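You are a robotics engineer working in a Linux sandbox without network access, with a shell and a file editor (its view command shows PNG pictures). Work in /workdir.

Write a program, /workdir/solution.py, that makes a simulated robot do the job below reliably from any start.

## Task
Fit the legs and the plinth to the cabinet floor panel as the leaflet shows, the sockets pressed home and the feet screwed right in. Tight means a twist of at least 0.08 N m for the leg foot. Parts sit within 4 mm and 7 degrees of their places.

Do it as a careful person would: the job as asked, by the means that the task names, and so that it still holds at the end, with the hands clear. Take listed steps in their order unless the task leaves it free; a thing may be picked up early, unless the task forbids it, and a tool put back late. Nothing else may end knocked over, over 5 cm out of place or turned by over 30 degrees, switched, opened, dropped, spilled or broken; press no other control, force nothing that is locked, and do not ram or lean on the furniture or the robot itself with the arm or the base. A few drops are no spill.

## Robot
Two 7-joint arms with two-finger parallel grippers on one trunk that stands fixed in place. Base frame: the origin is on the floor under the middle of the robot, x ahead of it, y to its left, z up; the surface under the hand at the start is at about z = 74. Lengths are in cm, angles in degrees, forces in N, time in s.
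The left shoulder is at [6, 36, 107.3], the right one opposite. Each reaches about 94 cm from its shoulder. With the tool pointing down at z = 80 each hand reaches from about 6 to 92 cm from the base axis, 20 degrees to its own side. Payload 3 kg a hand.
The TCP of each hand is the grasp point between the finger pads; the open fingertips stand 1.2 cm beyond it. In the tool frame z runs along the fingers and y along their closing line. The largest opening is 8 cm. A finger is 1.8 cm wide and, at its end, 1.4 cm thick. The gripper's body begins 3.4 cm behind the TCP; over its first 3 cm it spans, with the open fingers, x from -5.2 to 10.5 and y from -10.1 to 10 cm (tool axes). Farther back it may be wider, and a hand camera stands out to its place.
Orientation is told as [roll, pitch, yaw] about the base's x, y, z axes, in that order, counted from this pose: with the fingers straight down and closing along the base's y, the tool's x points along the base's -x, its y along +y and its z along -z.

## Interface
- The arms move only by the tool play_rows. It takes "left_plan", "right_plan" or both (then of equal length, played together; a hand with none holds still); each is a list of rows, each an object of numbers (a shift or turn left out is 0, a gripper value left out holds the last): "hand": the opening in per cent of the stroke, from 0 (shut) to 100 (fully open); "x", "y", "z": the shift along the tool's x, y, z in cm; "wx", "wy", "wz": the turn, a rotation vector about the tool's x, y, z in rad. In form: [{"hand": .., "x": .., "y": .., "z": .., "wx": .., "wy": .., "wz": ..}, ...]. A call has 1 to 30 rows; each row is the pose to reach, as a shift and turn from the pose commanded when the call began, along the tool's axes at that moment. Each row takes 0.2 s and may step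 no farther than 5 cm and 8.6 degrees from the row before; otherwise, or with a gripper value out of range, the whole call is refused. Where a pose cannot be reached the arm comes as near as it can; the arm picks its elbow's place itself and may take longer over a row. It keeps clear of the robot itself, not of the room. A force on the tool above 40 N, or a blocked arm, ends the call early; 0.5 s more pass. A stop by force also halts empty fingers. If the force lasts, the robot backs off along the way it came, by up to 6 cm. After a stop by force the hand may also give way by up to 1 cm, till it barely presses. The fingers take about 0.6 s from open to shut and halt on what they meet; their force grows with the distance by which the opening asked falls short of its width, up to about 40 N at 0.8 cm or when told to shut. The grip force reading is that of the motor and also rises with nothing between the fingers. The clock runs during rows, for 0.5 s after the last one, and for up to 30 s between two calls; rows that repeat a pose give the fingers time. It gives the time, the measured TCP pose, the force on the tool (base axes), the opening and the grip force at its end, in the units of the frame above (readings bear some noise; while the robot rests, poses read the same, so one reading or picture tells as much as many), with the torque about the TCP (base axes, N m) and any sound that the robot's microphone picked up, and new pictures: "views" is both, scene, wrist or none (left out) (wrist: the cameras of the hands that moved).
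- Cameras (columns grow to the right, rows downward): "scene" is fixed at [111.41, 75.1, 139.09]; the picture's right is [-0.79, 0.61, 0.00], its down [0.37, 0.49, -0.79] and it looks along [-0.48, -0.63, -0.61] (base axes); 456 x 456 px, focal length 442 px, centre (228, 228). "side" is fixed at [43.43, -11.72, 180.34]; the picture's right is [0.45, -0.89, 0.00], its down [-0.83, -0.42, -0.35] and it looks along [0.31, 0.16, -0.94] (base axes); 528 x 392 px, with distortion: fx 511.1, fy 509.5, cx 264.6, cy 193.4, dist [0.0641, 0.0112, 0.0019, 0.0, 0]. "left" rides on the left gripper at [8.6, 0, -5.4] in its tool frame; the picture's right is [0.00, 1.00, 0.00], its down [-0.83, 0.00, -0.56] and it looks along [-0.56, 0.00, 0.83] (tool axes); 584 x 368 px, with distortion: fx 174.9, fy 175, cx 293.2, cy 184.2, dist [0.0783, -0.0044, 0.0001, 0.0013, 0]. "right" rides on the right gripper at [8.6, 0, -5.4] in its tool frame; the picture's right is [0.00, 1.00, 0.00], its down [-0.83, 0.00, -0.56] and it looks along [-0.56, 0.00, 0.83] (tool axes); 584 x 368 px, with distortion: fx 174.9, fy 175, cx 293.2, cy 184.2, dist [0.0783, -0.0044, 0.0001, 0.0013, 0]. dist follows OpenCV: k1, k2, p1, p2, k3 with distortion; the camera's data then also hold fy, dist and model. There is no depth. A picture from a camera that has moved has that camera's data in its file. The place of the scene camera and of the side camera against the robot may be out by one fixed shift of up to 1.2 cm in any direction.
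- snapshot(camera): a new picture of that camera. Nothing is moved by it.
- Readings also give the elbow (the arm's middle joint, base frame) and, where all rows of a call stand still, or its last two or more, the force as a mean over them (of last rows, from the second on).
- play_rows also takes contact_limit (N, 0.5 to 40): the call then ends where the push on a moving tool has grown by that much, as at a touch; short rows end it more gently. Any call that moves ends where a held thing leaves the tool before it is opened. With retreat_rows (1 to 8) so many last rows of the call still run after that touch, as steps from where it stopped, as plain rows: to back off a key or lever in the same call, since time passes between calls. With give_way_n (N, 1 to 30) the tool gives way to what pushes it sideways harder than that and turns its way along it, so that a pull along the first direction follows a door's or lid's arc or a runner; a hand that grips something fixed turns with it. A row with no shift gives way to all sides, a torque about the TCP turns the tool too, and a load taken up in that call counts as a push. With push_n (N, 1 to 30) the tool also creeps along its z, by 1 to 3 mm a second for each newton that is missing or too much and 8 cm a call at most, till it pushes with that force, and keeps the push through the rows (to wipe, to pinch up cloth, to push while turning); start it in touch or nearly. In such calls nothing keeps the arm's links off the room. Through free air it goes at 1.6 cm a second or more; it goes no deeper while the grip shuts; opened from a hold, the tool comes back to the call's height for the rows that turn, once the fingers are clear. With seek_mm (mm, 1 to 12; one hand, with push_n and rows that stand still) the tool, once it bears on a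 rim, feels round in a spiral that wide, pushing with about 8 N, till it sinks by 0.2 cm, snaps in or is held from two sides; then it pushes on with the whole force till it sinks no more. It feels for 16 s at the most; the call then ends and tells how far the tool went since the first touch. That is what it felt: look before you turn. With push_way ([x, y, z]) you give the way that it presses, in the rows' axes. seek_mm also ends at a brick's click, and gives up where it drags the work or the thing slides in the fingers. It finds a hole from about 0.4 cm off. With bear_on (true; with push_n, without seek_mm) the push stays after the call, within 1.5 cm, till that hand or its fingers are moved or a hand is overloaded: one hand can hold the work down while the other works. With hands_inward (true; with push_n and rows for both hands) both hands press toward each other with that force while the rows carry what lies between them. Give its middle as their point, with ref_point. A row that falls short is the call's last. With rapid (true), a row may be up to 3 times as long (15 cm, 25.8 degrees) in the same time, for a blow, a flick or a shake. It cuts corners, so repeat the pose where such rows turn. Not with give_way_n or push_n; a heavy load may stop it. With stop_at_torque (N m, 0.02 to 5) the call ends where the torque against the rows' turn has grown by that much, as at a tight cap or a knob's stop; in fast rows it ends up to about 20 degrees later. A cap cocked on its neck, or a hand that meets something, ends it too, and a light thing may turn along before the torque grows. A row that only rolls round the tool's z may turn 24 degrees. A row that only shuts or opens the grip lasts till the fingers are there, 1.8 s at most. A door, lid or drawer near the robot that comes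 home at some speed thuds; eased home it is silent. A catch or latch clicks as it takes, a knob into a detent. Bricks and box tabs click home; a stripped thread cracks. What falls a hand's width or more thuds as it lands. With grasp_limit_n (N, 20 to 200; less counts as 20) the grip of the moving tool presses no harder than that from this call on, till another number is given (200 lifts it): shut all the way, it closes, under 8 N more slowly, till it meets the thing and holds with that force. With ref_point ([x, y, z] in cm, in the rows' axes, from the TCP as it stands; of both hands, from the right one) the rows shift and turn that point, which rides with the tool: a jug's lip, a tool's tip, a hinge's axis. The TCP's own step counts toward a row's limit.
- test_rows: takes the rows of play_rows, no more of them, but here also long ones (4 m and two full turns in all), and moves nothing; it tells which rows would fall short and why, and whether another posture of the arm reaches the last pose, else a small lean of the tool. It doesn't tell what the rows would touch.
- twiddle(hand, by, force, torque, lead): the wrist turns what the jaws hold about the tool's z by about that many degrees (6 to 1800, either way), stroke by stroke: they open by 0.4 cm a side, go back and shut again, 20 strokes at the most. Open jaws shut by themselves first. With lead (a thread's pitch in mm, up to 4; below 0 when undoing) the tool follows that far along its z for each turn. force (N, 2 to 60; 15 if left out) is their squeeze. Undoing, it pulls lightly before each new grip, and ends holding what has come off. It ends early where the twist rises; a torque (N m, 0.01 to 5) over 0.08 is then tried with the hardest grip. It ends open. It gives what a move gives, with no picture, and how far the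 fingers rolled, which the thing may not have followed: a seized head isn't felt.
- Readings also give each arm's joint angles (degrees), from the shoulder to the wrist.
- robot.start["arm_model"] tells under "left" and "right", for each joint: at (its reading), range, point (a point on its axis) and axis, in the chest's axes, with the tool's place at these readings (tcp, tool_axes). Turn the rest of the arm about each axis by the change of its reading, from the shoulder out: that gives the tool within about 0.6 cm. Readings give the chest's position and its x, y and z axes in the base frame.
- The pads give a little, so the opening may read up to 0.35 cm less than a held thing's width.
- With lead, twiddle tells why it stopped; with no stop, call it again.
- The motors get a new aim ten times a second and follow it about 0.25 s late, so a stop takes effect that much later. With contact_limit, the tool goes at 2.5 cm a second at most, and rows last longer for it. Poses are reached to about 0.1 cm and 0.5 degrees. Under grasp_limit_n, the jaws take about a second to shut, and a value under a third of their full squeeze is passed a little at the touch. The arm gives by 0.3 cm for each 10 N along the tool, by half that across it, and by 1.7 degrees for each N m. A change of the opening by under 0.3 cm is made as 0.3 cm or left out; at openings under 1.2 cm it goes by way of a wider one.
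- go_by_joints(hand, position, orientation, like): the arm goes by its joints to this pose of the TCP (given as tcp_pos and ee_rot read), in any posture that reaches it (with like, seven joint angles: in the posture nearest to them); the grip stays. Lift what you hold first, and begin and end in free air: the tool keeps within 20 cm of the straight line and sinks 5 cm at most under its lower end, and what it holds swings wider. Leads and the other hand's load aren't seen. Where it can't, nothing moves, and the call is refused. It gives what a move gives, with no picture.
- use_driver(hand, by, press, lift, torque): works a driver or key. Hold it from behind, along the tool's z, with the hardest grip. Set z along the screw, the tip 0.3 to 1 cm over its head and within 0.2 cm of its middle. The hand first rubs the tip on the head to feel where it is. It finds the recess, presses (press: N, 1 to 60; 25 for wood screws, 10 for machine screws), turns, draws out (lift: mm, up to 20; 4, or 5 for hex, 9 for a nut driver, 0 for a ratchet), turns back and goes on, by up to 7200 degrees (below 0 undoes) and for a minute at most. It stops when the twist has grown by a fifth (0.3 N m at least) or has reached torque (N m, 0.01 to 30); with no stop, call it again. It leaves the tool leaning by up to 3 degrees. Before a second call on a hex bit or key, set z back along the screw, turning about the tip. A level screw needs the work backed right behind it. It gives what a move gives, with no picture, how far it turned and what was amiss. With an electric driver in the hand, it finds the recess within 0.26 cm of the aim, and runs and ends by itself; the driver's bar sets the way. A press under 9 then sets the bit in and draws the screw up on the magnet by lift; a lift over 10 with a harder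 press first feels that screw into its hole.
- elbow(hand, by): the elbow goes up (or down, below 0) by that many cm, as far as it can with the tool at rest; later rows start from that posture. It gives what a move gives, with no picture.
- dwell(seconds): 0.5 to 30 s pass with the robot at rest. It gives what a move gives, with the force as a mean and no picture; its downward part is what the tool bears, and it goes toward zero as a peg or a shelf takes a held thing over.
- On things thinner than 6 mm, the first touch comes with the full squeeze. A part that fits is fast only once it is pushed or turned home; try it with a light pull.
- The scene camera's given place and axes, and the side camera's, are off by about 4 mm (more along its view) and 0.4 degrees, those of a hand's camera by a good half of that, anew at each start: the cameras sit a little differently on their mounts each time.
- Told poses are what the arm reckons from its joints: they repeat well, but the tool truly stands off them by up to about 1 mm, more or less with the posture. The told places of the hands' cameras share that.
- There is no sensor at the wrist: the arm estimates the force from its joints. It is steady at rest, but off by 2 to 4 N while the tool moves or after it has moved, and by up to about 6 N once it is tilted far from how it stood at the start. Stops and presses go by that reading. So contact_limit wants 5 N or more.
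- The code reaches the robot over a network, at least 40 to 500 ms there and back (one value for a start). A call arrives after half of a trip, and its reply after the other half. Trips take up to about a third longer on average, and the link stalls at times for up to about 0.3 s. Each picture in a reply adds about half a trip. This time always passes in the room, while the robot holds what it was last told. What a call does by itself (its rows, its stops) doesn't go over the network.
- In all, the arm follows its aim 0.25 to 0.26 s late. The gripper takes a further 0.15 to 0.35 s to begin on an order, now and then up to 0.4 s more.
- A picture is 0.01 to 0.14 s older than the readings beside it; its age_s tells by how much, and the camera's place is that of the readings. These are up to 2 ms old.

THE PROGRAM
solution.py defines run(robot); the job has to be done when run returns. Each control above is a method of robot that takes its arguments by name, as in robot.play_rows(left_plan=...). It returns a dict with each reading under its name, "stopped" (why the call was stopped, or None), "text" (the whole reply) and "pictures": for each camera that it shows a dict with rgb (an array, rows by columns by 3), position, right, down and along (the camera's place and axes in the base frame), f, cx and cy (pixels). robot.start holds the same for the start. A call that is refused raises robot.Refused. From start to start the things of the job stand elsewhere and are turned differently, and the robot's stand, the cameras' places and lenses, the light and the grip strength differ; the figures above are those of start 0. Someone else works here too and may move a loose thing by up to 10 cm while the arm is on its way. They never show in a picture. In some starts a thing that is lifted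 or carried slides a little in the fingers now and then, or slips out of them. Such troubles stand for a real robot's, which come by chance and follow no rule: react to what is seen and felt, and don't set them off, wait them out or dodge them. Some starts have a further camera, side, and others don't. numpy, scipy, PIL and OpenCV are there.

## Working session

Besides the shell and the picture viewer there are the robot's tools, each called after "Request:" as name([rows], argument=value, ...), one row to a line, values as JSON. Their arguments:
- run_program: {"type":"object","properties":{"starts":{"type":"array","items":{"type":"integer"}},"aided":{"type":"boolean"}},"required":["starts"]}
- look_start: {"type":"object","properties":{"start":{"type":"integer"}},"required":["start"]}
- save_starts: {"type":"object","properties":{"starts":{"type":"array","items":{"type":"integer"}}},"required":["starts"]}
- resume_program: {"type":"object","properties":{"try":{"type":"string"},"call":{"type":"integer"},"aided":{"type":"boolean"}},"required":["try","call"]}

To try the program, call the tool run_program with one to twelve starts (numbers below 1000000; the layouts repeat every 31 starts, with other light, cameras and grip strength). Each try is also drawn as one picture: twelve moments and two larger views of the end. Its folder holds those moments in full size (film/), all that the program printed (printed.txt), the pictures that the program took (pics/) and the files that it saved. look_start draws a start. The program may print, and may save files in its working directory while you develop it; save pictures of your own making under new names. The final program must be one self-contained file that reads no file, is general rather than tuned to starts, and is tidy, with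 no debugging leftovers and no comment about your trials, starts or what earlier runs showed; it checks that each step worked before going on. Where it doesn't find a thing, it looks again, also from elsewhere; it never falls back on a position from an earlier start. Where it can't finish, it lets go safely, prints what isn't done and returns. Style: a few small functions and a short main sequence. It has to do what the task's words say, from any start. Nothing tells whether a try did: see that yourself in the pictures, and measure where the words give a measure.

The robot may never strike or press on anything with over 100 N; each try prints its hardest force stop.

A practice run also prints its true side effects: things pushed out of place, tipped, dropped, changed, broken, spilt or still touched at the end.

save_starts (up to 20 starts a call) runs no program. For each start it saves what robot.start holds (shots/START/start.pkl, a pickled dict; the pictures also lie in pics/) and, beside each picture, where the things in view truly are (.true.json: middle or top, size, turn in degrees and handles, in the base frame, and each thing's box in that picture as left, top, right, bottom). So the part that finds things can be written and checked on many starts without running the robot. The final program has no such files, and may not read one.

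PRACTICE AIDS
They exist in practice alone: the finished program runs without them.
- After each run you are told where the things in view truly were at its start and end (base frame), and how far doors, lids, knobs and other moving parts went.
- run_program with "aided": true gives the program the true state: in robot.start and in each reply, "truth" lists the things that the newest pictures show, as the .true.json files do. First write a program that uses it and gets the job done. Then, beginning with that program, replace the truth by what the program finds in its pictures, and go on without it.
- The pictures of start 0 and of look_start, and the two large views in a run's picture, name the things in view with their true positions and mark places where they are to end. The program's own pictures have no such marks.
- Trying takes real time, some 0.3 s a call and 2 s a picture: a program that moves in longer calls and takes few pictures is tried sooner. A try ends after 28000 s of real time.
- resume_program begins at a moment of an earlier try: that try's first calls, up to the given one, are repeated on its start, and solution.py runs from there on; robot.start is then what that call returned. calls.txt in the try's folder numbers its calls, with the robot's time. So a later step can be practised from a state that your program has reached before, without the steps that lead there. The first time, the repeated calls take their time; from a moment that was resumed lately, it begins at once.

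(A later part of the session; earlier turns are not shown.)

```bash
cd /workdir && ls && wc -l src/*.py
```

```text
L.py
__pycache__
base.py
c1.py
c2.py
c3.py
cases.pkl
clean_042.py
dev.py
devlog.py
e1.py
e10.py
e2.py
e3.py
e4.py
e5.py
e6.py
e7.py
e8.py
e9.py
ed.py
found
geo.py
h1.py
h10.py
h11.py
h12.py
h13.py
h14.py
h15.py
h16.py
h17.py
h18.py
h19.py
h2.py
h20.py
h21.py
h22.py
h23.py
h24.py
h25.py
h26.py
h27.py
h28.py
h29.py
h3.py
h30.py
h31.py
h32.py
h33.py
h34.py
h35.py
h36.py
h37.py
h38.py
h39.py
h4.py
h40.py
h41.py
h42.py
h43.py
h44.py
h5.py
h50.py
h51.py
h52.err
h52.out
h52.py
h53.py
h54.py
h55.py
h56.py
h57.py
h58.py
h59.py
h6.py
h60.py
h61.py
h62.py
h63.py
h64.py
h65.py
h66.py
h67.py
h68.py
h69.py
h7.py
h70.py
h71.py
h72.pkl
h72.py
h73.py
h74.py
h75.pkl
h75.py
h76.pkl
h76.py
h8.py
h9.py
held.pkl
lg.sh
lr.sh
lt.sh
lu.sh
m1.py
mk.sh
mont.py
nm.sh
o.png
o1.png
o2.png
p.out
p1.py
pics
q.py
runs
shots
solution.py
src
src_v1
src_v2
src_v3
src_v4
src_v5
src_v6
src_v7
src_v8
src_v9
start0
t1.py
t10.py
t11.py
t2.py
t3.py
t4.py
t5.py
t6.py
t7.py
t8.py
t9.py
tp.py
tp1.txt
tp2.txt
trays.pkl
tt.py
u1.py
u2.py
u3.py
u4.py
u5.py
u6.py
u7.py
v
vm.py
x0.py
x1.py
xd.py
xe.py
xf.py
xg.py
xh.py
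xk.py
xm.py
xr.py
xs.py
xt.py
  171 src/a_geometry.py
  443 src/b_vision.py
  167 src/c_arm.py
  303 src/d_bench.py
  204 src/e_plan.py
  384 src/f_steps.py
 1672 total
```

```bash
cd /workdir && cat src/f_steps.py
```

```text
# ---------------------------------------------------------------- taking and carrying

def approach(bench, arm, part, grasp, grip=None):
    """Bring the open hand over a part, looking at it on the way down, and go down to the grasp."""
    long = part.kind == 'plinth'  # only a picture from higher up shows both its ends
    height = max(20 if long else HOVER, SAFE_LEVEL + 2 - (bench.where(part) @ grasp)[2, 3])
    arm.widths = grip or KINDS[part.kind].grip
    bench.make_way(arm)
    views = [bench.look_across(arm, part.pose @ grasp)] if (part.kind, part.leg) == ('tube', None) else []
    bench.travel(arm, arm.leant(raised(bench.where(part) @ grasp, height)), width=arm.widths[1] + ROOM)
    for _ in range(4):
        view = arm.look()
        if bench.sight(part, view, views) < 0.5 and height < HOVER + 2:
            break
        views, height = views + [view] * long, HOVER
        arm.must_go(raised(bench.where(part) @ grasp, HOVER), step=1.2)
    goal = bench.where(part) @ grasp
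    arm.must_go(shifted(goal, 4 * unit(UP - goal[2, 1] * goal[:3, 1])), step=1.2)  # square to the closing line
    if arm.lower(goal) > 0.6:
        raise Upset(f'the hand met something on its way down to a {part.kind}')


def pick(bench, arm, part, grasp, grip=None):
    part.handled = True
    approach(bench, arm, part, grasp, grip)
    arm.grip(0)
    if not arm.holds():
        raise Upset(f'the jaws did not close on a {part.kind} as they should')
    part.pose, part.leg, part.done = bench.where(part), None, False
    miss = place(inv(arm.pose), (part.pose @ grasp)[:3, 3]) * (1, 0, 1)
    arm.load, arm.held = part, shifted(inv(grasp), miss)
    arm.must_go(raised(arm.pose, 3.2), step=0.8)


def check_plinth(arm, view):
    """See that the plinth has not slid down or tipped in the jaws; the camera looks along its top."""
    sags = 14.5 - place(inv(arm.pose @ arm.held), plinth_top(view))[:, 2]
    arm.held = arm.held @ frame(-np.clip(sags.mean(), -0.5, 3) * UP)
    if sags.max() > 0.9:
        raise Upset('the plinth has slid in the jaws')


def check_load(bench, arm, view):
    """Measure how the part sits in the jaws, where it may have slid down or aside."""
    kind, before = arm.load.kind, arm.pose @ arm.held
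    others = bench.things() + arm.fingers()

    def best(shape, starts, freedom, pivot, reaches=(0.4, 0.3, 0.2, 0.2)):
        def measure(at, reach):
            return [edges(view, shape, at, reach, others + [(kind, at)] * (shape != kind), rows=330)]
        return max((fit(measure, start, freedom, pivot, reaches, fewest=12) for start in starts),
                   key=lambda found: found[1] - 0.1 * norm((before - found[0])[:3, 3]))
    jaws = frame(arm.pose[:3, 3], heading(arm.pose @ frame(yaw=90)) - 90)
    play, slides = (0.06, 0.1, 0.15, 0.1, 0.7, 0.2), np.arange(0, 2.5, 0.3)
    pose, quality = best(kind, [raised(before, -slid) for slid in slides[::2]], play, jaws)
    if quality < 0.75 and kind == 'socket':  # held by the corners of its boss, it may have twisted
        other = best(kind, [pose @ frame(yaw=turn) for turn in range(-30, 31, 6)], (*play[:5], 5), jaws)
        pose, quality = other if other[1] > quality + 0.08 else (pose, quality)
    if quality < 0.7 and kind != 'tube':
        starts = [shifted(before, aside * jaws[:3, 0] - slid * UP)
                  for aside in np.arange(-1, 1.1, 0.25) for slid in slides]
        other = best(kind, starts, (0.12, *play[1:]), jaws, (0.2, 0.15, 0.1, 0.1))
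        pose, quality = other if other[1] > quality + 0.2 * (kind != 'clip') else (pose, quality)
    if kind == 'tube':
        pose = raised(pose, (before - pose)[2, 3])
        starts = [raised(pose, -slid) @ frame(yaw=turn) for slid in slides[::2] for turn in range(0, 60, 12)]
        end = best('spigot', starts, (0.1, 0.1, 0.3, 0, 0, 8), None)[0]
        pose = raised(pose, (end - pose)[2, 3]) @ frame(yaw=heading(end) - heading(pose))
    if quality > 0.5:
        arm.held = inv(arm.pose) @ pose
    return quality


def line_up(bench, arm, leg):
    """Carry the load over its leg and sight both. Gives the hand's pose with the load at height 0."""
    kind = arm.load.kind
    low = KINDS[kind].entry + KINDS[kind].hover
    height = max(low, SAFE_LEVEL + 1 - PANEL_TOP) if kind in ('tube', 'plinth') else low

    def origin():
        turn = seat_rater(bench, arm, kind, leg)(inv(arm.held))[1]
        return bench.panel @ seat(kind, leg, 0) @ frame(yaw=turn) @ inv(arm.held)
    refound = False
    for _ in range(5):
        before, hover = bench.panel, raised(origin(), height)
        if kind == 'tube':  # so that the spigot does not show against the dark socket
            hover = shifted(hover, hover[:3, 0] * (-4, -4, 0))
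        bench.travel(arm, arm.leant(hover))
        view, hiding = arm.look(), [(kind, arm.pose @ arm.held)]
        if not arm.holds():
            raise Upset(f'a {kind} has slipped out of the jaws')
        if kind == 'plinth':
            check_plinth(arm, view)
        elif height == low:
            check_load(bench, arm, view)
        if bench.follow_panel([view], hiding) < 0.5 and not refound:
            bench.refind_panel(arm)
            refound = True
        elif height == low and norm(bench.panel - before) < 1:
            return shifted(origin(), bench.tube_top_offset(view, leg, hiding) * (kind in ('clip', 'foot')))
        height = low
    raise Upset(f'a {kind} could not be lined up with its place')


def let_go(arm):
    """Open the jaws and draw the hand straight up."""
    arm.ease()
    arm.grip(min(arm.width + 1.4, 8))
    arm.load = None
    arm.go(arm.leant(raised(arm.pose, 5)), step=1.2)


def put_back(bench, arm):
    """Set the load down where it was taken; a tube goes on a free spot, and the plinth beside its stand."""
    part = arm.load
    if part.kind == 'tube':
        cost, pose = landing(part, inv(arm.held), set_down_spots(bench, part), rater(bench, arm, arm.width, HOVER, []))
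        part.pose = pose if cost < np.inf else part.pose
    spot = part.pose @ frame((-6 * (part.kind == 'plinth'), 0, 0)) @ inv(arm.held)
    bench.travel(arm, arm.leant(raised(spot, 6)))
    arm.lower(raised(spot, TABLE - TRAY_TOP))
    let_go(arm)


def slide_panel(bench, by):
    """Slide the panel along the table by one of its legs, unless the shift is small; true if it was done."""
    tops = [bench.fitted('foot', leg) or bench.fitted('tube', leg) or bench.fitted('socket', leg)
            for leg in (2, 3, 0, 1)]
    handle = next((top for top in tops if top and top.done), None)
    if norm(by) < 1.4 or not handle:
        return False
    arm, grasp = upright_grasp(bench, handle, [grasp for grasp, _ in grasps(handle.kind) if lean(grasp) < 1])
    approach(bench, arm, handle, grasp)
    arm.grip(0)
    arm.go(shifted(arm.pose, by), step=0.4)
    bench.panel = shifted(bench.panel, by)
    let_go(arm)
    bench.refind_panel(arm)
    return True


def take_tube_away(bench, part):
    """Lift a bare tube off its leg if only that keeps the hands from a fallen part; true if it was done."""
    for leg in range(4):
        tube, bare = bench.fitted('tube', leg), not bench.fitted('clip', leg) and not bench.fitted('foot', leg)
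        if tube and bare and turning_move(bench, part, tube):
            arm, grasp = upright_grasp(bench, tube, [grasp for grasp, _ in grasps('tube')])
            pick(bench, arm, tube, grasp)
            put_back(bench, arm)
            return True
    return False


def turn_over(bench, kind):
    """Make room round a part that no hand can fit as it lies, or set it down more upright on a free spot."""
    for part in sorted(bench.loose(kind), key=lambda part: part.pose[2, 2]):
        if slide_panel(bench, room_needed(bench, part)):
            return
        move = turning_move(bench, part) or take_tube_away(bench, part) and turning_move(bench, part)
        if move:
            arm, grasp, grip, pose = move
            pick(bench, arm, part, grasp, grip)
            part.pose = pose
            put_back(bench, arm)
            return
    raise Upset(f'no {kind} was found that a hand can bring to its place')


# ---------------------------------------------------------------- fitting

def sink(arm, origin, height):
    """Go straight down till the load is at a height or bears; gives the height reached."""
    arm.lower(raised(arm.pose, height - arm.over(origin)))
    return arm.over(origin)


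def feel_way(arm, origin):
    """Feel round for the opening with the load on its rim; gives the height reached."""
    arm.press(8, seek_mm=6)
    return arm.over(origin)


def seat_socket(arm, origin):
    """Press till the pegs snap in. Once they are in the holes, the socket must not be lifted."""
    if sink(arm, origin, 0.7) > 1.8:
        return False
    arm.sounds = ''
    for _ in range(4):
        arm.press(30, give_way_n=3)
        entered = arm.over(origin) < 0.6
        if entered and 'snap' not in arm.sounds:
            arm.go(raised(arm.pose, -0.3), raised(arm.pose, -0.3))
        arm.ease()
        if 'snap' in arm.sounds:
            return True
        if entered:
            arm.grip(arm.width + 1)
            arm.go(raised(arm.pose, 0.2))
            arm.grip(0)
        else:
            feel_way(arm, origin)
    if arm.over(origin) < 0.8:
        let_go(arm)
        raise Stuck('a socket does not snap home')
    return False


def seat_tube(arm, origin):
    """Lower the tube; while it bears on the socket, turn it to and fro till the spigot drops in."""
    def turned(angle):
        return nudged(arm.pose, np.radians([0, 0, 0, 0, 0, angle]), (arm.pose @ arm.held)[:3, 3])
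    for sweep in (9, -18, 40, -40, -22):
        if sink(arm, origin, 0.2) < 1.4:
            break
        angles = np.linspace(0, sweep, int(abs(sweep) / 1.5) + 1)
        arm.press(6, [turned(angle) for angle in angles], stop_at_torque=0.15)
        if arm.reply['stopped']:
            arm.go(turned(-2 * np.sign(sweep)))
    arm.press(12)
    return arm.over(origin) < 1.2


def seat_clip(arm, origin):
    """Take the ring down the tube as far as the hand can follow; it slides the rest by itself.

    Once the ring is over the tube it must not be lifted, or it may take the tube along.
    """
    if sink(arm, origin, 10.5) > 11.4:
        feel_way(arm, origin)
        arm.ease()
    if arm.over(origin) > 11.6:
        return False
    if sink(arm, origin, KINDS['clip'].release) > 9:
        arm.press(10, [arm.pose] * 5, give_way_n=3)
    return True


def seat_foot(arm, origin):
    """Stand the stud in the mouth of the thread."""
    return sink(arm, origin, 11.1) < 11.7 or feel_way(arm, origin) < 11.7


def seat_plinth(arm, origin):
    """Slide the channels down over the clips' tabs till the plinth stands on the panel.

    What is met above the channels' mouths is not felt round on, for that would turn the clips.
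    """
    if 0.7 < sink(arm, origin, -0.7) < 2.7:
        feel_way(arm, origin)
        sink(arm, origin, -0.7)
    return arm.over(origin) < 0.7


SEATERS = {'socket': seat_socket, 'tube': seat_tube, 'clip': seat_clip, 'foot': seat_foot, 'plinth': seat_plinth}


def put_on(bench, arm, leg):
    """Fit the load to a leg, let go and see that it sits there."""
    part, spec = arm.load, KINDS[arm.load.kind]
    for _ in range(3):
        origin = line_up(bench, arm, leg)
        arm.must_go(arm.leant(raised(origin, spec.entry + 3)), step=1.2)
        arm.lower(raised(origin, spec.entry + 0.6))
        if SEATERS[part.kind](arm, origin):
            part.leg, part.pose = leg, seat(part.kind, leg, spec.release if part.kind == 'foot' else spec.home)
            let_go(arm)
            if not bench.inspect(arm, part):
                raise Upset(f'a {part.kind} does not sit in its place')
            part.handled, part.done = False, part.kind not in FINISHERS
            return
        arm.ease()
        arm.must_go(arm.leant(raised(origin, spec.entry + 3)), step=0.8)
    raise Upset(f'a {part.kind} did not go into its place')


def fit_parts(bench, kind):
    while bench.vacant(kind):
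        slide_panel(bench, pull_needed(bench))
        move = next_move(bench, kind)
        if move.cost == np.inf:
            turn_over(bench, kind)
            raise Upset(f'a {kind} lay badly')
        pick(bench, move.arm, move.part, move.grasp)
        put_on(bench, move.arm, move.leg)


def square_clip(bench, clip):
    """Push a clip's tab round with the fingertips till it points to the green edge."""
    for _ in range(10):
        turn = bench.clip_turn(clip)
        clip.done = abs(turn) < 5
        if clip.done:
            return
        if move := poking_move(bench, clip, -np.clip(turn, -25, 25)):
            arm, (start, *arc) = move
            bench.make_way(arm)
            bench.travel(arm, arm.leant(raised(start, 3)), width=0)
            if arm.lower(start) > 0.3:
                raise Upset('the hand met something on its way down to a clip')
            arm.must_go(*arc, step=0.3)
            arm.must_go(*arc[::-1], start, arm.leant(raised(start, 3)), step=1.2)
        elif not slide_panel(bench, free_shift(bench, (-2.5, 0, 0))):
            return


def screw_in(bench, foot):
    """Turn a foot in till it is tight, and see that it has gone right down."""
    slide_panel(bench, pull_needed(bench))
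    arm, grasp = upright_grasp(bench, foot, [tool(2.9 * UP, yaw) for yaw in range(0, 360, 15)])
    approach(bench, arm, foot, grasp)
    tight = any(arm.screw() for _ in range(6))
    let_go(arm)
    if not tight:
        raise Upset('a foot does not come tight')
    before, foot.pose = foot.pose, seat('foot', foot.leg, KINDS['foot'].home)
    foot.done = bench.inspect(arm, foot)
    if not foot.done:
        foot.pose = before
        raise Upset('a foot is tight but not right down')


def centre_plinth(bench, plinth):
    """Shift the plinth along, its clips swinging with it, till its ends are flush with the panel's sides."""
    arm, grasp = upright_grasp(bench, plinth, [grasp for grasp, _ in grasps('plinth')])
    for _ in range(5):
        offset = bench.plinth_offset(arm, plinth)
        plinth.done = abs(offset) < 0.16
        if plinth.done:
            return
        approach(bench, arm, plinth, grasp)
        arm.grip(0)
        arm.go(shifted(arm.pose, -offset * bench.panel[:3, 1]), step=0.1)
        let_go(arm)
    raise Stuck('the plinth does not come to the middle')


FINISHERS = {'clip': square_clip, 'foot': screw_in, 'plinth': centre_plinth}


# ---------------------------------------------------------------- the job

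PATIENCE = 8  # how often one stage of the work may go wrong


def assemble(bench):
    """Go through the leaflet, from wherever the work stands."""
    bench.take_stock()
    for kind, spec in KINDS.items():
        fit_parts(bench, kind)
        for part in (bench.fitted(kind, leg) for leg in spec.legs):
            if kind in FINISHERS and not part.done:
                FINISHERS[kind](bench, part)


def clear_hands(bench):
    """Set down what a hand still holds, and park both hands."""
    for arm in sorted(bench.arms, key=lambda arm: -norm(arm.pose - arm.rest)):
        with contextlib.suppress(Upset, arm.robot.Refused):
            if arm.load and arm.holds():
                arm.ease()
                put_back(bench, arm)
        with contextlib.suppress(Upset, arm.robot.Refused):
            if arm.load or arm.pose[2, 3] < SAFE_LEVEL + 2:
                let_go(arm)
            bench.park(arm)


def run(robot):
    bench, troubles = Bench(robot), Counter()
    while max(troubles.values(), default=0) < PATIENCE:
        try:
            assemble(bench)
            break
        except Stuck as trouble:
            print(f'Stopping: {trouble}.')
            break
        except (Upset, ValueError, robot.Refused) as trouble:
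            print(f'Trouble: {trouble}.')
            troubles[bench.undone()] += 1
            for arm in bench.arms:
                arm.mishaps.append(arm.goal)
        finally:
            clear_hands(bench)
    print(f'Not done: {bench.undone()}.' if bench.undone() else 'The legs and the plinth are fitted.')
```

```bash
cd /workdir && cat src/a_geometry.py src/c_arm.py
```

```text
"""Fit four legs and a plinth to a cabinet floor panel, in the order of the leaflet.

Lengths are in cm, angles in degrees, forces in N. Poses are 4 x 4 matrices in the base frame.
"""
import contextlib
import functools
import itertools
from collections import Counter, namedtuple

import cv2
import numpy as np
from numpy.linalg import inv, norm
from scipy import ndimage
from scipy.spatial import ConvexHull
from scipy.spatial.transform import Rotation
from scipy.stats import siegelslopes

# ---------------------------------------------------------------- poses

UP = np.array([0.0, 0.0, 1.0])
FINGERS_DOWN = np.diag([-1.0, 1.0, -1.0, 1.0])


def frame(at=(0, 0, 0), yaw=0, pitch=0, roll=0):
    pose = np.eye(4)
    pose[:3, :3] = Rotation.from_euler('ZXY', [yaw, roll, pitch], degrees=True).as_matrix()
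    pose[:3, 3] = at
    return pose


def tool(at, yaw=0, tilt=0):
    """A tool pose; with a tilt the fingers point forward, away from the hand's camera."""
    return frame(at, yaw, -tilt) @ FINGERS_DOWN


def shifted(pose, by):
    return frame(by) @ pose


def raised(pose, by):
    return shifted(pose, by * UP)


def nudged(pose, step, about):
    """The pose after a small shift and turn (six numbers; the turn in rad, about a point)."""
    change = np.eye(4)
    change[:3, :3] = Rotation.from_rotvec(step[3:]).as_matrix()
    change[:3, 3] = step[:3] + about - change[:3, :3] @ about
    return change @ pose


def place(pose, points):
    return points @ pose[:3, :3].T + pose[:3, 3]


def heading(pose):
    return np.degrees(np.arctan2(pose[1, 0], pose[0, 0]))


def lean(pose):
    return np.degrees(np.arccos(np.clip(abs(pose[2, 2]), 0, 1)))


def angle_between(one, other):
    return np.degrees(np.arccos(np.clip(((one * other)[:3, :3].sum() - 1) / 2, -1, 1)))


def wrap(angle, period=360):
    return (angle + period / 2) % period - period / 2


def unit(vectors):
    return vectors / (norm(vectors, axis=-1, keepdims=True) + 1e-12)


# ---------------------------------------------------------------- shapes

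class Solid:
    """A convex piece of a shape, with points strung along its edges; a rim is only a line on a top face."""

    def __init__(self, corners, rim=False):
        self.corners, self.rim = np.array(corners, float), rim
        hull = ConvexHull(self.corners)
        self.planes = np.unique(hull.equations.round(6), axis=0)
        marks = []
        for face, k in np.ndindex(hull.neighbors.shape):
            one, other = hull.equations[[face, hull.neighbors[face, k]], :3]
            if face < hull.neighbors[face, k] and one @ other < 0.9999:
                a, b = self.corners[np.delete(hull.simplices[face], k)]
                count = max(int(norm(b - a) / (0.25 if rim else 0.35)), 1)
                marks += [(a + (b - a) * (i + 0.5) / count, b - a, one, other) for i in range(count)]
        self.points, self.ways, self.one, self.other = np.transpose(marks, (1, 0, 2))

    def outline(self, eye):
        """The edge points on the outline seen from eye, their outward normals, and whether they are a rim's."""
        sight = self.points - eye
        chosen = (sight * self.one).sum(1) * (sight * self.other).sum(1) < 0
        chosen &= not self.rim or unit(sight.mean(0))[2] < -0.15
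        normals = unit(np.cross(self.ways[chosen], sight[chosen]))
        outward = np.sign((normals * (self.one + self.other)[chosen]).sum(1))
        return self.points[chosen], normals * outward[:, None], np.full(len(normals), self.rim)

    def entry(self, eye, points):
        """Where the sight lines to the points enter the solid (1 at the point, inf if never)."""
        slope = (points - eye) @ self.planes[:, :3].T + 1e-12
        cross = -(self.planes[:, :3] @ eye + self.planes[:, 3]) / slope
        first = np.where(slope < 0, cross, 0).max(1)
        return np.where(first < np.where(slope > 0, cross, np.inf).min(1), first, np.inf)

    def depth(self, points):
        """Roughly how far inside the points lie; below zero outside."""
        return -(points @ self.planes[:, :3].T + self.planes[:, 3]).max(-1)


def box(xs, ys, zs, rim=False):
    return Solid(list(itertools.product(xs, ys, zs)), rim)


def rod(radii, zs, y=0, sides=24, rim=False):
    turns = np.arange(sides) * 2 * np.pi / sides
    return Solid([(r * np.cos(a), y + r * np.sin(a), z) for a in turns for r, z in np.broadcast(radii, zs)], rim)


TABLE, PANEL_TOP, TRAY_TOP = 74.0, 75.8, 76.4
SAFE_LEVEL = 91.0  # no part stands higher
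PANEL_HALF = (14.6, 13.2)
LEGS = [(7.5, 8.8), (7.5, -8.8), (-9.7, 8.8), (-9.7, -8.8)]  # the first two at the green edge
PEG = 1.6

# Each shape stands as it does when fitted, with its x toward the green edge.
SHAPES = {
    'socket': [box((-2.17, 2.17), (-2.77, 2.77), (0, 0.4)), rod(2.02, (0.4, 2.6)),
               rod(0.4, (-1.1, 0), y=PEG, sides=8), rod(0.4, (-1.1, 0), y=-PEG, sides=8),
               rod(1.5, (2.59, 2.6), sides=6, rim=True)],
    'tube': [rod(1.48, (0.05, 2.15), sides=6), rod((1.6, 1.6, 1.42), (2.15, 11.4, 11.6))],
    'clip': [rod(2.06, (0, 1.4)), box((1.9, 3.5), (-0.28, 0.28), (0, 1.4)), box((3.5, 3.75), (-1, 1), (0, 1.4)),
             rod(1.64, (1.39, 1.4), sides=32, rim=True), rod(2.06, (1.39, 1.4), rim=True),
             box((2.2, 3.4), (-0.28, 0.28), (1.39, 1.4), rim=True), box((3.5, 3.75), (-1, 1), (1.39, 1.4), rim=True)],
    'foot': [rod(1.0, (0, 2.2), sides=12), rod(2.62, (2.2, 3.5))],
    'plinth': [box((-0.8, 0.8), (-13.2, 13.2), (0, 14.5)),
               box((-1.7, -0.8), (7.3, 10.3), (1.85, 4.5)), box((-1.7, -0.8), (-10.3, -7.3), (1.85, 4.5))],
    'panel': [box((-PANEL_HALF[0], PANEL_HALF[0]), (-PANEL_HALF[1], PANEL_HALF[1]), (TABLE - PANEL_TOP, 0))],
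    'spigot': [rod(1.48, (0.05, 2.15), sides=6)],
    'ring': [rod(2.06, (0, 1.4))],
    'tab': [box((1.9, 3.5), (-0.28, 0.28), (0, 1.4)), box((3.5, 3.75), (-1, 1), (0, 1.4))],
    'finger': [Solid([(x, y, z) for x in (-1, 1) for z, thick in ((1.3, 1.5), (-3.4, 3)) for y in (0, thick)])],
    'holes': [rod(0.47, (-0.01, 0), y=y, sides=12) for y in (PEG, -PEG)],
}
SIZES = {kind: max(norm(solid.corners, axis=1).max() for solid in shape) + 0.3 for kind, shape in SHAPES.items()}

# The kinds in the leaflet's order. legs: where they go, in turn; grip: the least and most width between
# the jaws; tips: the fingertips' height on the part; period: the turn after which it fits again; hover: how
# far over its entry it is held for a last look. Heights over the panel: entry, where it meets what takes
# it; release, where the hand lets go; home, where it ends.
Kind = namedtuple('Kind', 'legs grip tips tilts period hover entry release home')
KINDS = {
    'socket': Kind((2, 3, 0, 1), (3.3, 4.4), 0.7, (0, 12, 25, 38), 180, 6, 1.1, 0, 0),
    'tube': Kind((0, 1, 2, 3), (2.8, 3.5), 7.75, (0, 12, 24, 36), 60, 4.5, 2.6, 0.4, 0.4),
    'clip': Kind((1, 0), (5.4, 6.1), 0.25, (0, 8), 360, 5, 12, 7.9, 2.6),
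    'foot': Kind((0, 1, 2, 3), (4.8, 5.6), 2.2, (0, 14, 28, 40, 52), 15, 4.5, 12, 11.45, 9.85),
    'plinth': Kind((0,), (1.2, 1.9), 10.7, (0, 5), 360, 4, 4, 0, 0),
}


def over_panel(panel, points):
    return (abs(place(inv(panel), points)[..., :2]) < PANEL_HALF).all(-1)


def seat(kind, leg, height):
    """Where a part goes, in the panel's frame, at a height over the panel."""
    return frame((LEGS[0][0] + 4.72, 0, height) if kind == 'plinth' else (*LEGS[leg], height))
# ---------------------------------------------------------------- moving

class Upset(Exception):
    """A step did not go as it should."""


class Stuck(Exception):
    """A step cannot be done, and trying again will not help."""


class Arm:
    """One arm, moved to poses of the base frame."""
    STRETCH, HAND_LENGTH, WRIST_OFFSET, STIFFNESS = 71.9, 20.7, 8.8, 24
    JOINT = np.array([(x, y, np.hypot(x, y) ** 2 / 15 - 7.5) for x in range(-6, 7, 3) for y in range(-6, 7, 3)])

    def __init__(self, robot, name):
        self.robot, self.name = robot, name
        self.side = 1 if name == 'left' else -1
        self.shoulder = np.add(robot.start['chest position'], robot.start['arm_model'][name]['point'][0])
        self.rest = tool((56, 8 + 61 * self.side, 104))
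        self.camera = Camera()
        self.load, self.held = None, None  # the part in the jaws, and its pose in the tool's frame
        self.widths = (0, 0)  # between which the jaws stand while they hold it
        self.sounds = ''
        self.goal, self.mishaps = self.rest, []  # where the hand was last sent, and where steps went wrong
        self.note(robot.start)

    def note(self, reply):
        """Take in the readings of a reply."""
        self.reply = reply
        self.pose = frame(reply[f'{self.name}_tcp_pos'])
        self.pose[:3, :3] = Rotation.from_euler('xyz', reply[f'{self.name}_ee_rot'], degrees=True).as_matrix()
        self.pose = self.pose @ FINGERS_DOWN
        self.width = reply[f'{self.name}_gripper_width']
        self.force = np.array(reply[f'{self.name}_ft_force'])
        self.wound = abs(reply[f'{self.name}_joint angles'][2]) > 75  # the elbow has drifted far aside
        self.sounds += str(reply.get('heard', ''))

    def bearing(self, at):
        return np.degrees(np.arctan2(*(at - self.shoulder)[1::-1]))

    def wrist(self, pose):
        """The middle of the wrist joint, which stands off the tool's axis toward the shoulder."""
        behind, along = place(pose, -self.HAND_LENGTH * UP), pose[:3, 2]
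        back = self.shoulder - behind
        return behind + self.WRIST_OFFSET * unit(back - back @ along * along)

    def slack(self, pose):
        """How much farther the arm could stretch at this pose."""
        return self.STRETCH - norm(self.wrist(pose) - self.shoulder)

    def bulk(self, pose, points):
        """Where points that ride with the tool are at a pose, and points under the wrist joint and its fork."""
        wrist = self.wrist(pose)
        fork = wrist + 9.5 * unit(np.cross(pose[:3, 2], wrist - pose[:3, 3]))
        return np.vstack([place(pose, points), wrist + self.JOINT, fork + 0.7 * self.JOINT])

    def leant(self, pose):
        """The pose, with the wrist leant back toward the shoulder if it is out of reach."""
        back = np.radians(2) * unit(np.cross(UP, self.shoulder - pose[:3, 3]))
        for _ in range(15):
            if self.slack(pose) < 0.3:
                pose = nudged(pose, np.r_[0, 0, 0, back], pose[:3, 3])
        return pose

    def split(self, pose):
        """A pose as place, lean (a rotation vector) and the wrist's roll from its mid-range."""
        swing = unit(np.cross(-UP, pose[:3, 2])) * np.degrees(np.arccos(np.clip(-pose[2, 2], -1, 1)))
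        level = Rotation.from_rotvec(-swing, degrees=True).as_matrix() @ (pose @ FINGERS_DOWN)[:3, :3]
        return np.r_[pose[:3, 3], swing[:2], wrap(heading(level) - self.bearing(pose[:3, 3]) + 45 * self.side)]

    def join(self, six):
        pose = tool(six[:3], six[5] + self.bearing(six[:3]) - 45 * self.side)
        return nudged(pose, np.radians([0, 0, 0, six[3], six[4], 0]), six[:3])

    def way(self, start, goals, step=4.5):
        """Poses from the start through the goals, in steps short enough for a row."""
        poses = []
        for a, b in itertools.pairwise(map(self.split, [start, *goals])):
            count, excess = norm((b - a)[:3]) / step, np.inf
            while excess > 1:
                stretch = [self.join(six) for six in np.linspace(a, b, int(count) + 2)]
                excess = max(angle_between(*pair) for pair in itertools.pairwise(stretch)) / 7.5
                count = (int(count) + 1) * excess
            poses += stretch[1:]
        return poses

    def rows(self, poses, width=None):
        rows = []
        for pose in poses:
            change = inv(self.pose) @ pose
            numbers = np.r_[change[:3, 3], Rotation.from_matrix(change[:3, :3]).as_rotvec()]
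            rows.append(dict(zip(('x', 'y', 'z', 'wx', 'wy', 'wz'), numbers.tolist())))
            if width is not None:
                rows[-1]['hand'] = min(100.0, width / 0.08)
        return {f'{self.name}_plan': rows}

    def play(self, poses, width=None, **options):
        """Play one call of rows; false if it ended early."""
        self.note(self.robot.play_rows(**self.rows(poses, width), **options))
        return not self.reply['stopped'] and not any('out of reach' in key for key in self.reply)

    def go(self, *goals, step=4.5, **options):
        poses, self.goal = self.way(self.pose, goals, step), goals[-1]
        return all(self.play(poses[i:i + 20], **options) for i in range(0, len(poses), 20))

    def must_go(self, *goals, **options):
        if not self.go(*goals, **options):
            why = str(self.reply['stopped'] or 'out of reach').split(';')[0]
            raise Upset(f'the {self.name} hand did not get there: {why}')

    def unwind(self):
        """At the resting place, bring the elbow back over the line from shoulder to hand."""
        self.note(self.robot.go_by_joints(hand=self.name, position=self.rest[:3, 3].tolist(), orientation=[0, 0, 0],
                                          like=[-25, 10, 0, 120, 0, 55, -25]))

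    def over(self, pose):
        return self.pose[2, 3] - pose[2, 3]

    def lower(self, goal):
        """Go down slowly till something is touched twice at one height; gives how far short that is."""
        for _ in range(6):
            before = self.pose
            if self.go(goal, step=0.4, contact_limit=8) or self.over(before) > -0.12:
                break
        return self.over(goal)

    def press(self, force, poses=(), **options):
        """Bear straight down with a force, standing still or while going through the poses."""
        self.play(poses or [self.pose] * 10, push_n=force, push_way=(-self.pose[2, :3]).tolist(), **options)

    def ease(self):
        """Take the push off the tool."""
        for _ in range(2):
            if self.force[2] > 4:
                self.go(raised(self.pose, self.force[2] / self.STIFFNESS))

    def holds(self):
        return self.widths[0] < self.width < self.widths[1]

    def grip(self, width):
        self.play([self.pose] * 2, width)

    def screw(self):
        """Turn a foot in by some strokes; true once it is tight."""
        self.note(self.robot.twiddle(hand=self.name, by=900, force=15, lead=4, torque=0.2))
        return 'torque asked' in str(self.reply['stopped'])

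    def look(self):
        return View(self.robot.snapshot(camera=self.name)['pictures'][self.name], self.camera)

    def fingers(self):
        return [('finger', self.pose @ frame(yaw=yaw) @ frame((0, self.width / 2, 0))) for yaw in (0, 180)]


def hand_points(opening):
    """Points on the fingers, the gripper's body, its camera and the wrist, in the tool's frame."""
    fingers = [(x, side * (opening / 2 + out * (1.4 + 0.33 * (1.2 - z))), z) for x in (-0.9, 0, 0.9)
               for side in (1, -1) for out in (0, 0.5, 1) for z in (1.2, 0, -1.2, -2.4)]
    body = [(side * x, y, z) for x, z in ((0.7, -3.4), (2.2, -3.4), (2.7, -6.5), (3.2, -10))
            for side in (1, -1) for y in np.linspace(-10.3, 10.3, 15)]
    profile = [(-5.2, -8.5), (-5.2, -4), (-3.7, -4), (4, -7), (5.5, -6.3),
               (7, -4.8), (8.9, -3.5), (10.5, -5.6), (9, -7.5)]
    camera = [(x, y, z) for x, z in profile for y in (-1.8, 0, 1.8)]
    wrist = [(r * np.cos(a) - off, r * np.sin(a) + off, z) for a in np.arange(0, 6.2, 0.3)
             for r, off, z in ((4.8, 0, -10.5), (4, 3.4, -11.5), (7, 0, -17), (7, 0, -22), (7, 0, -26))]
    return np.array(fingers + body + camera + wrist)
```

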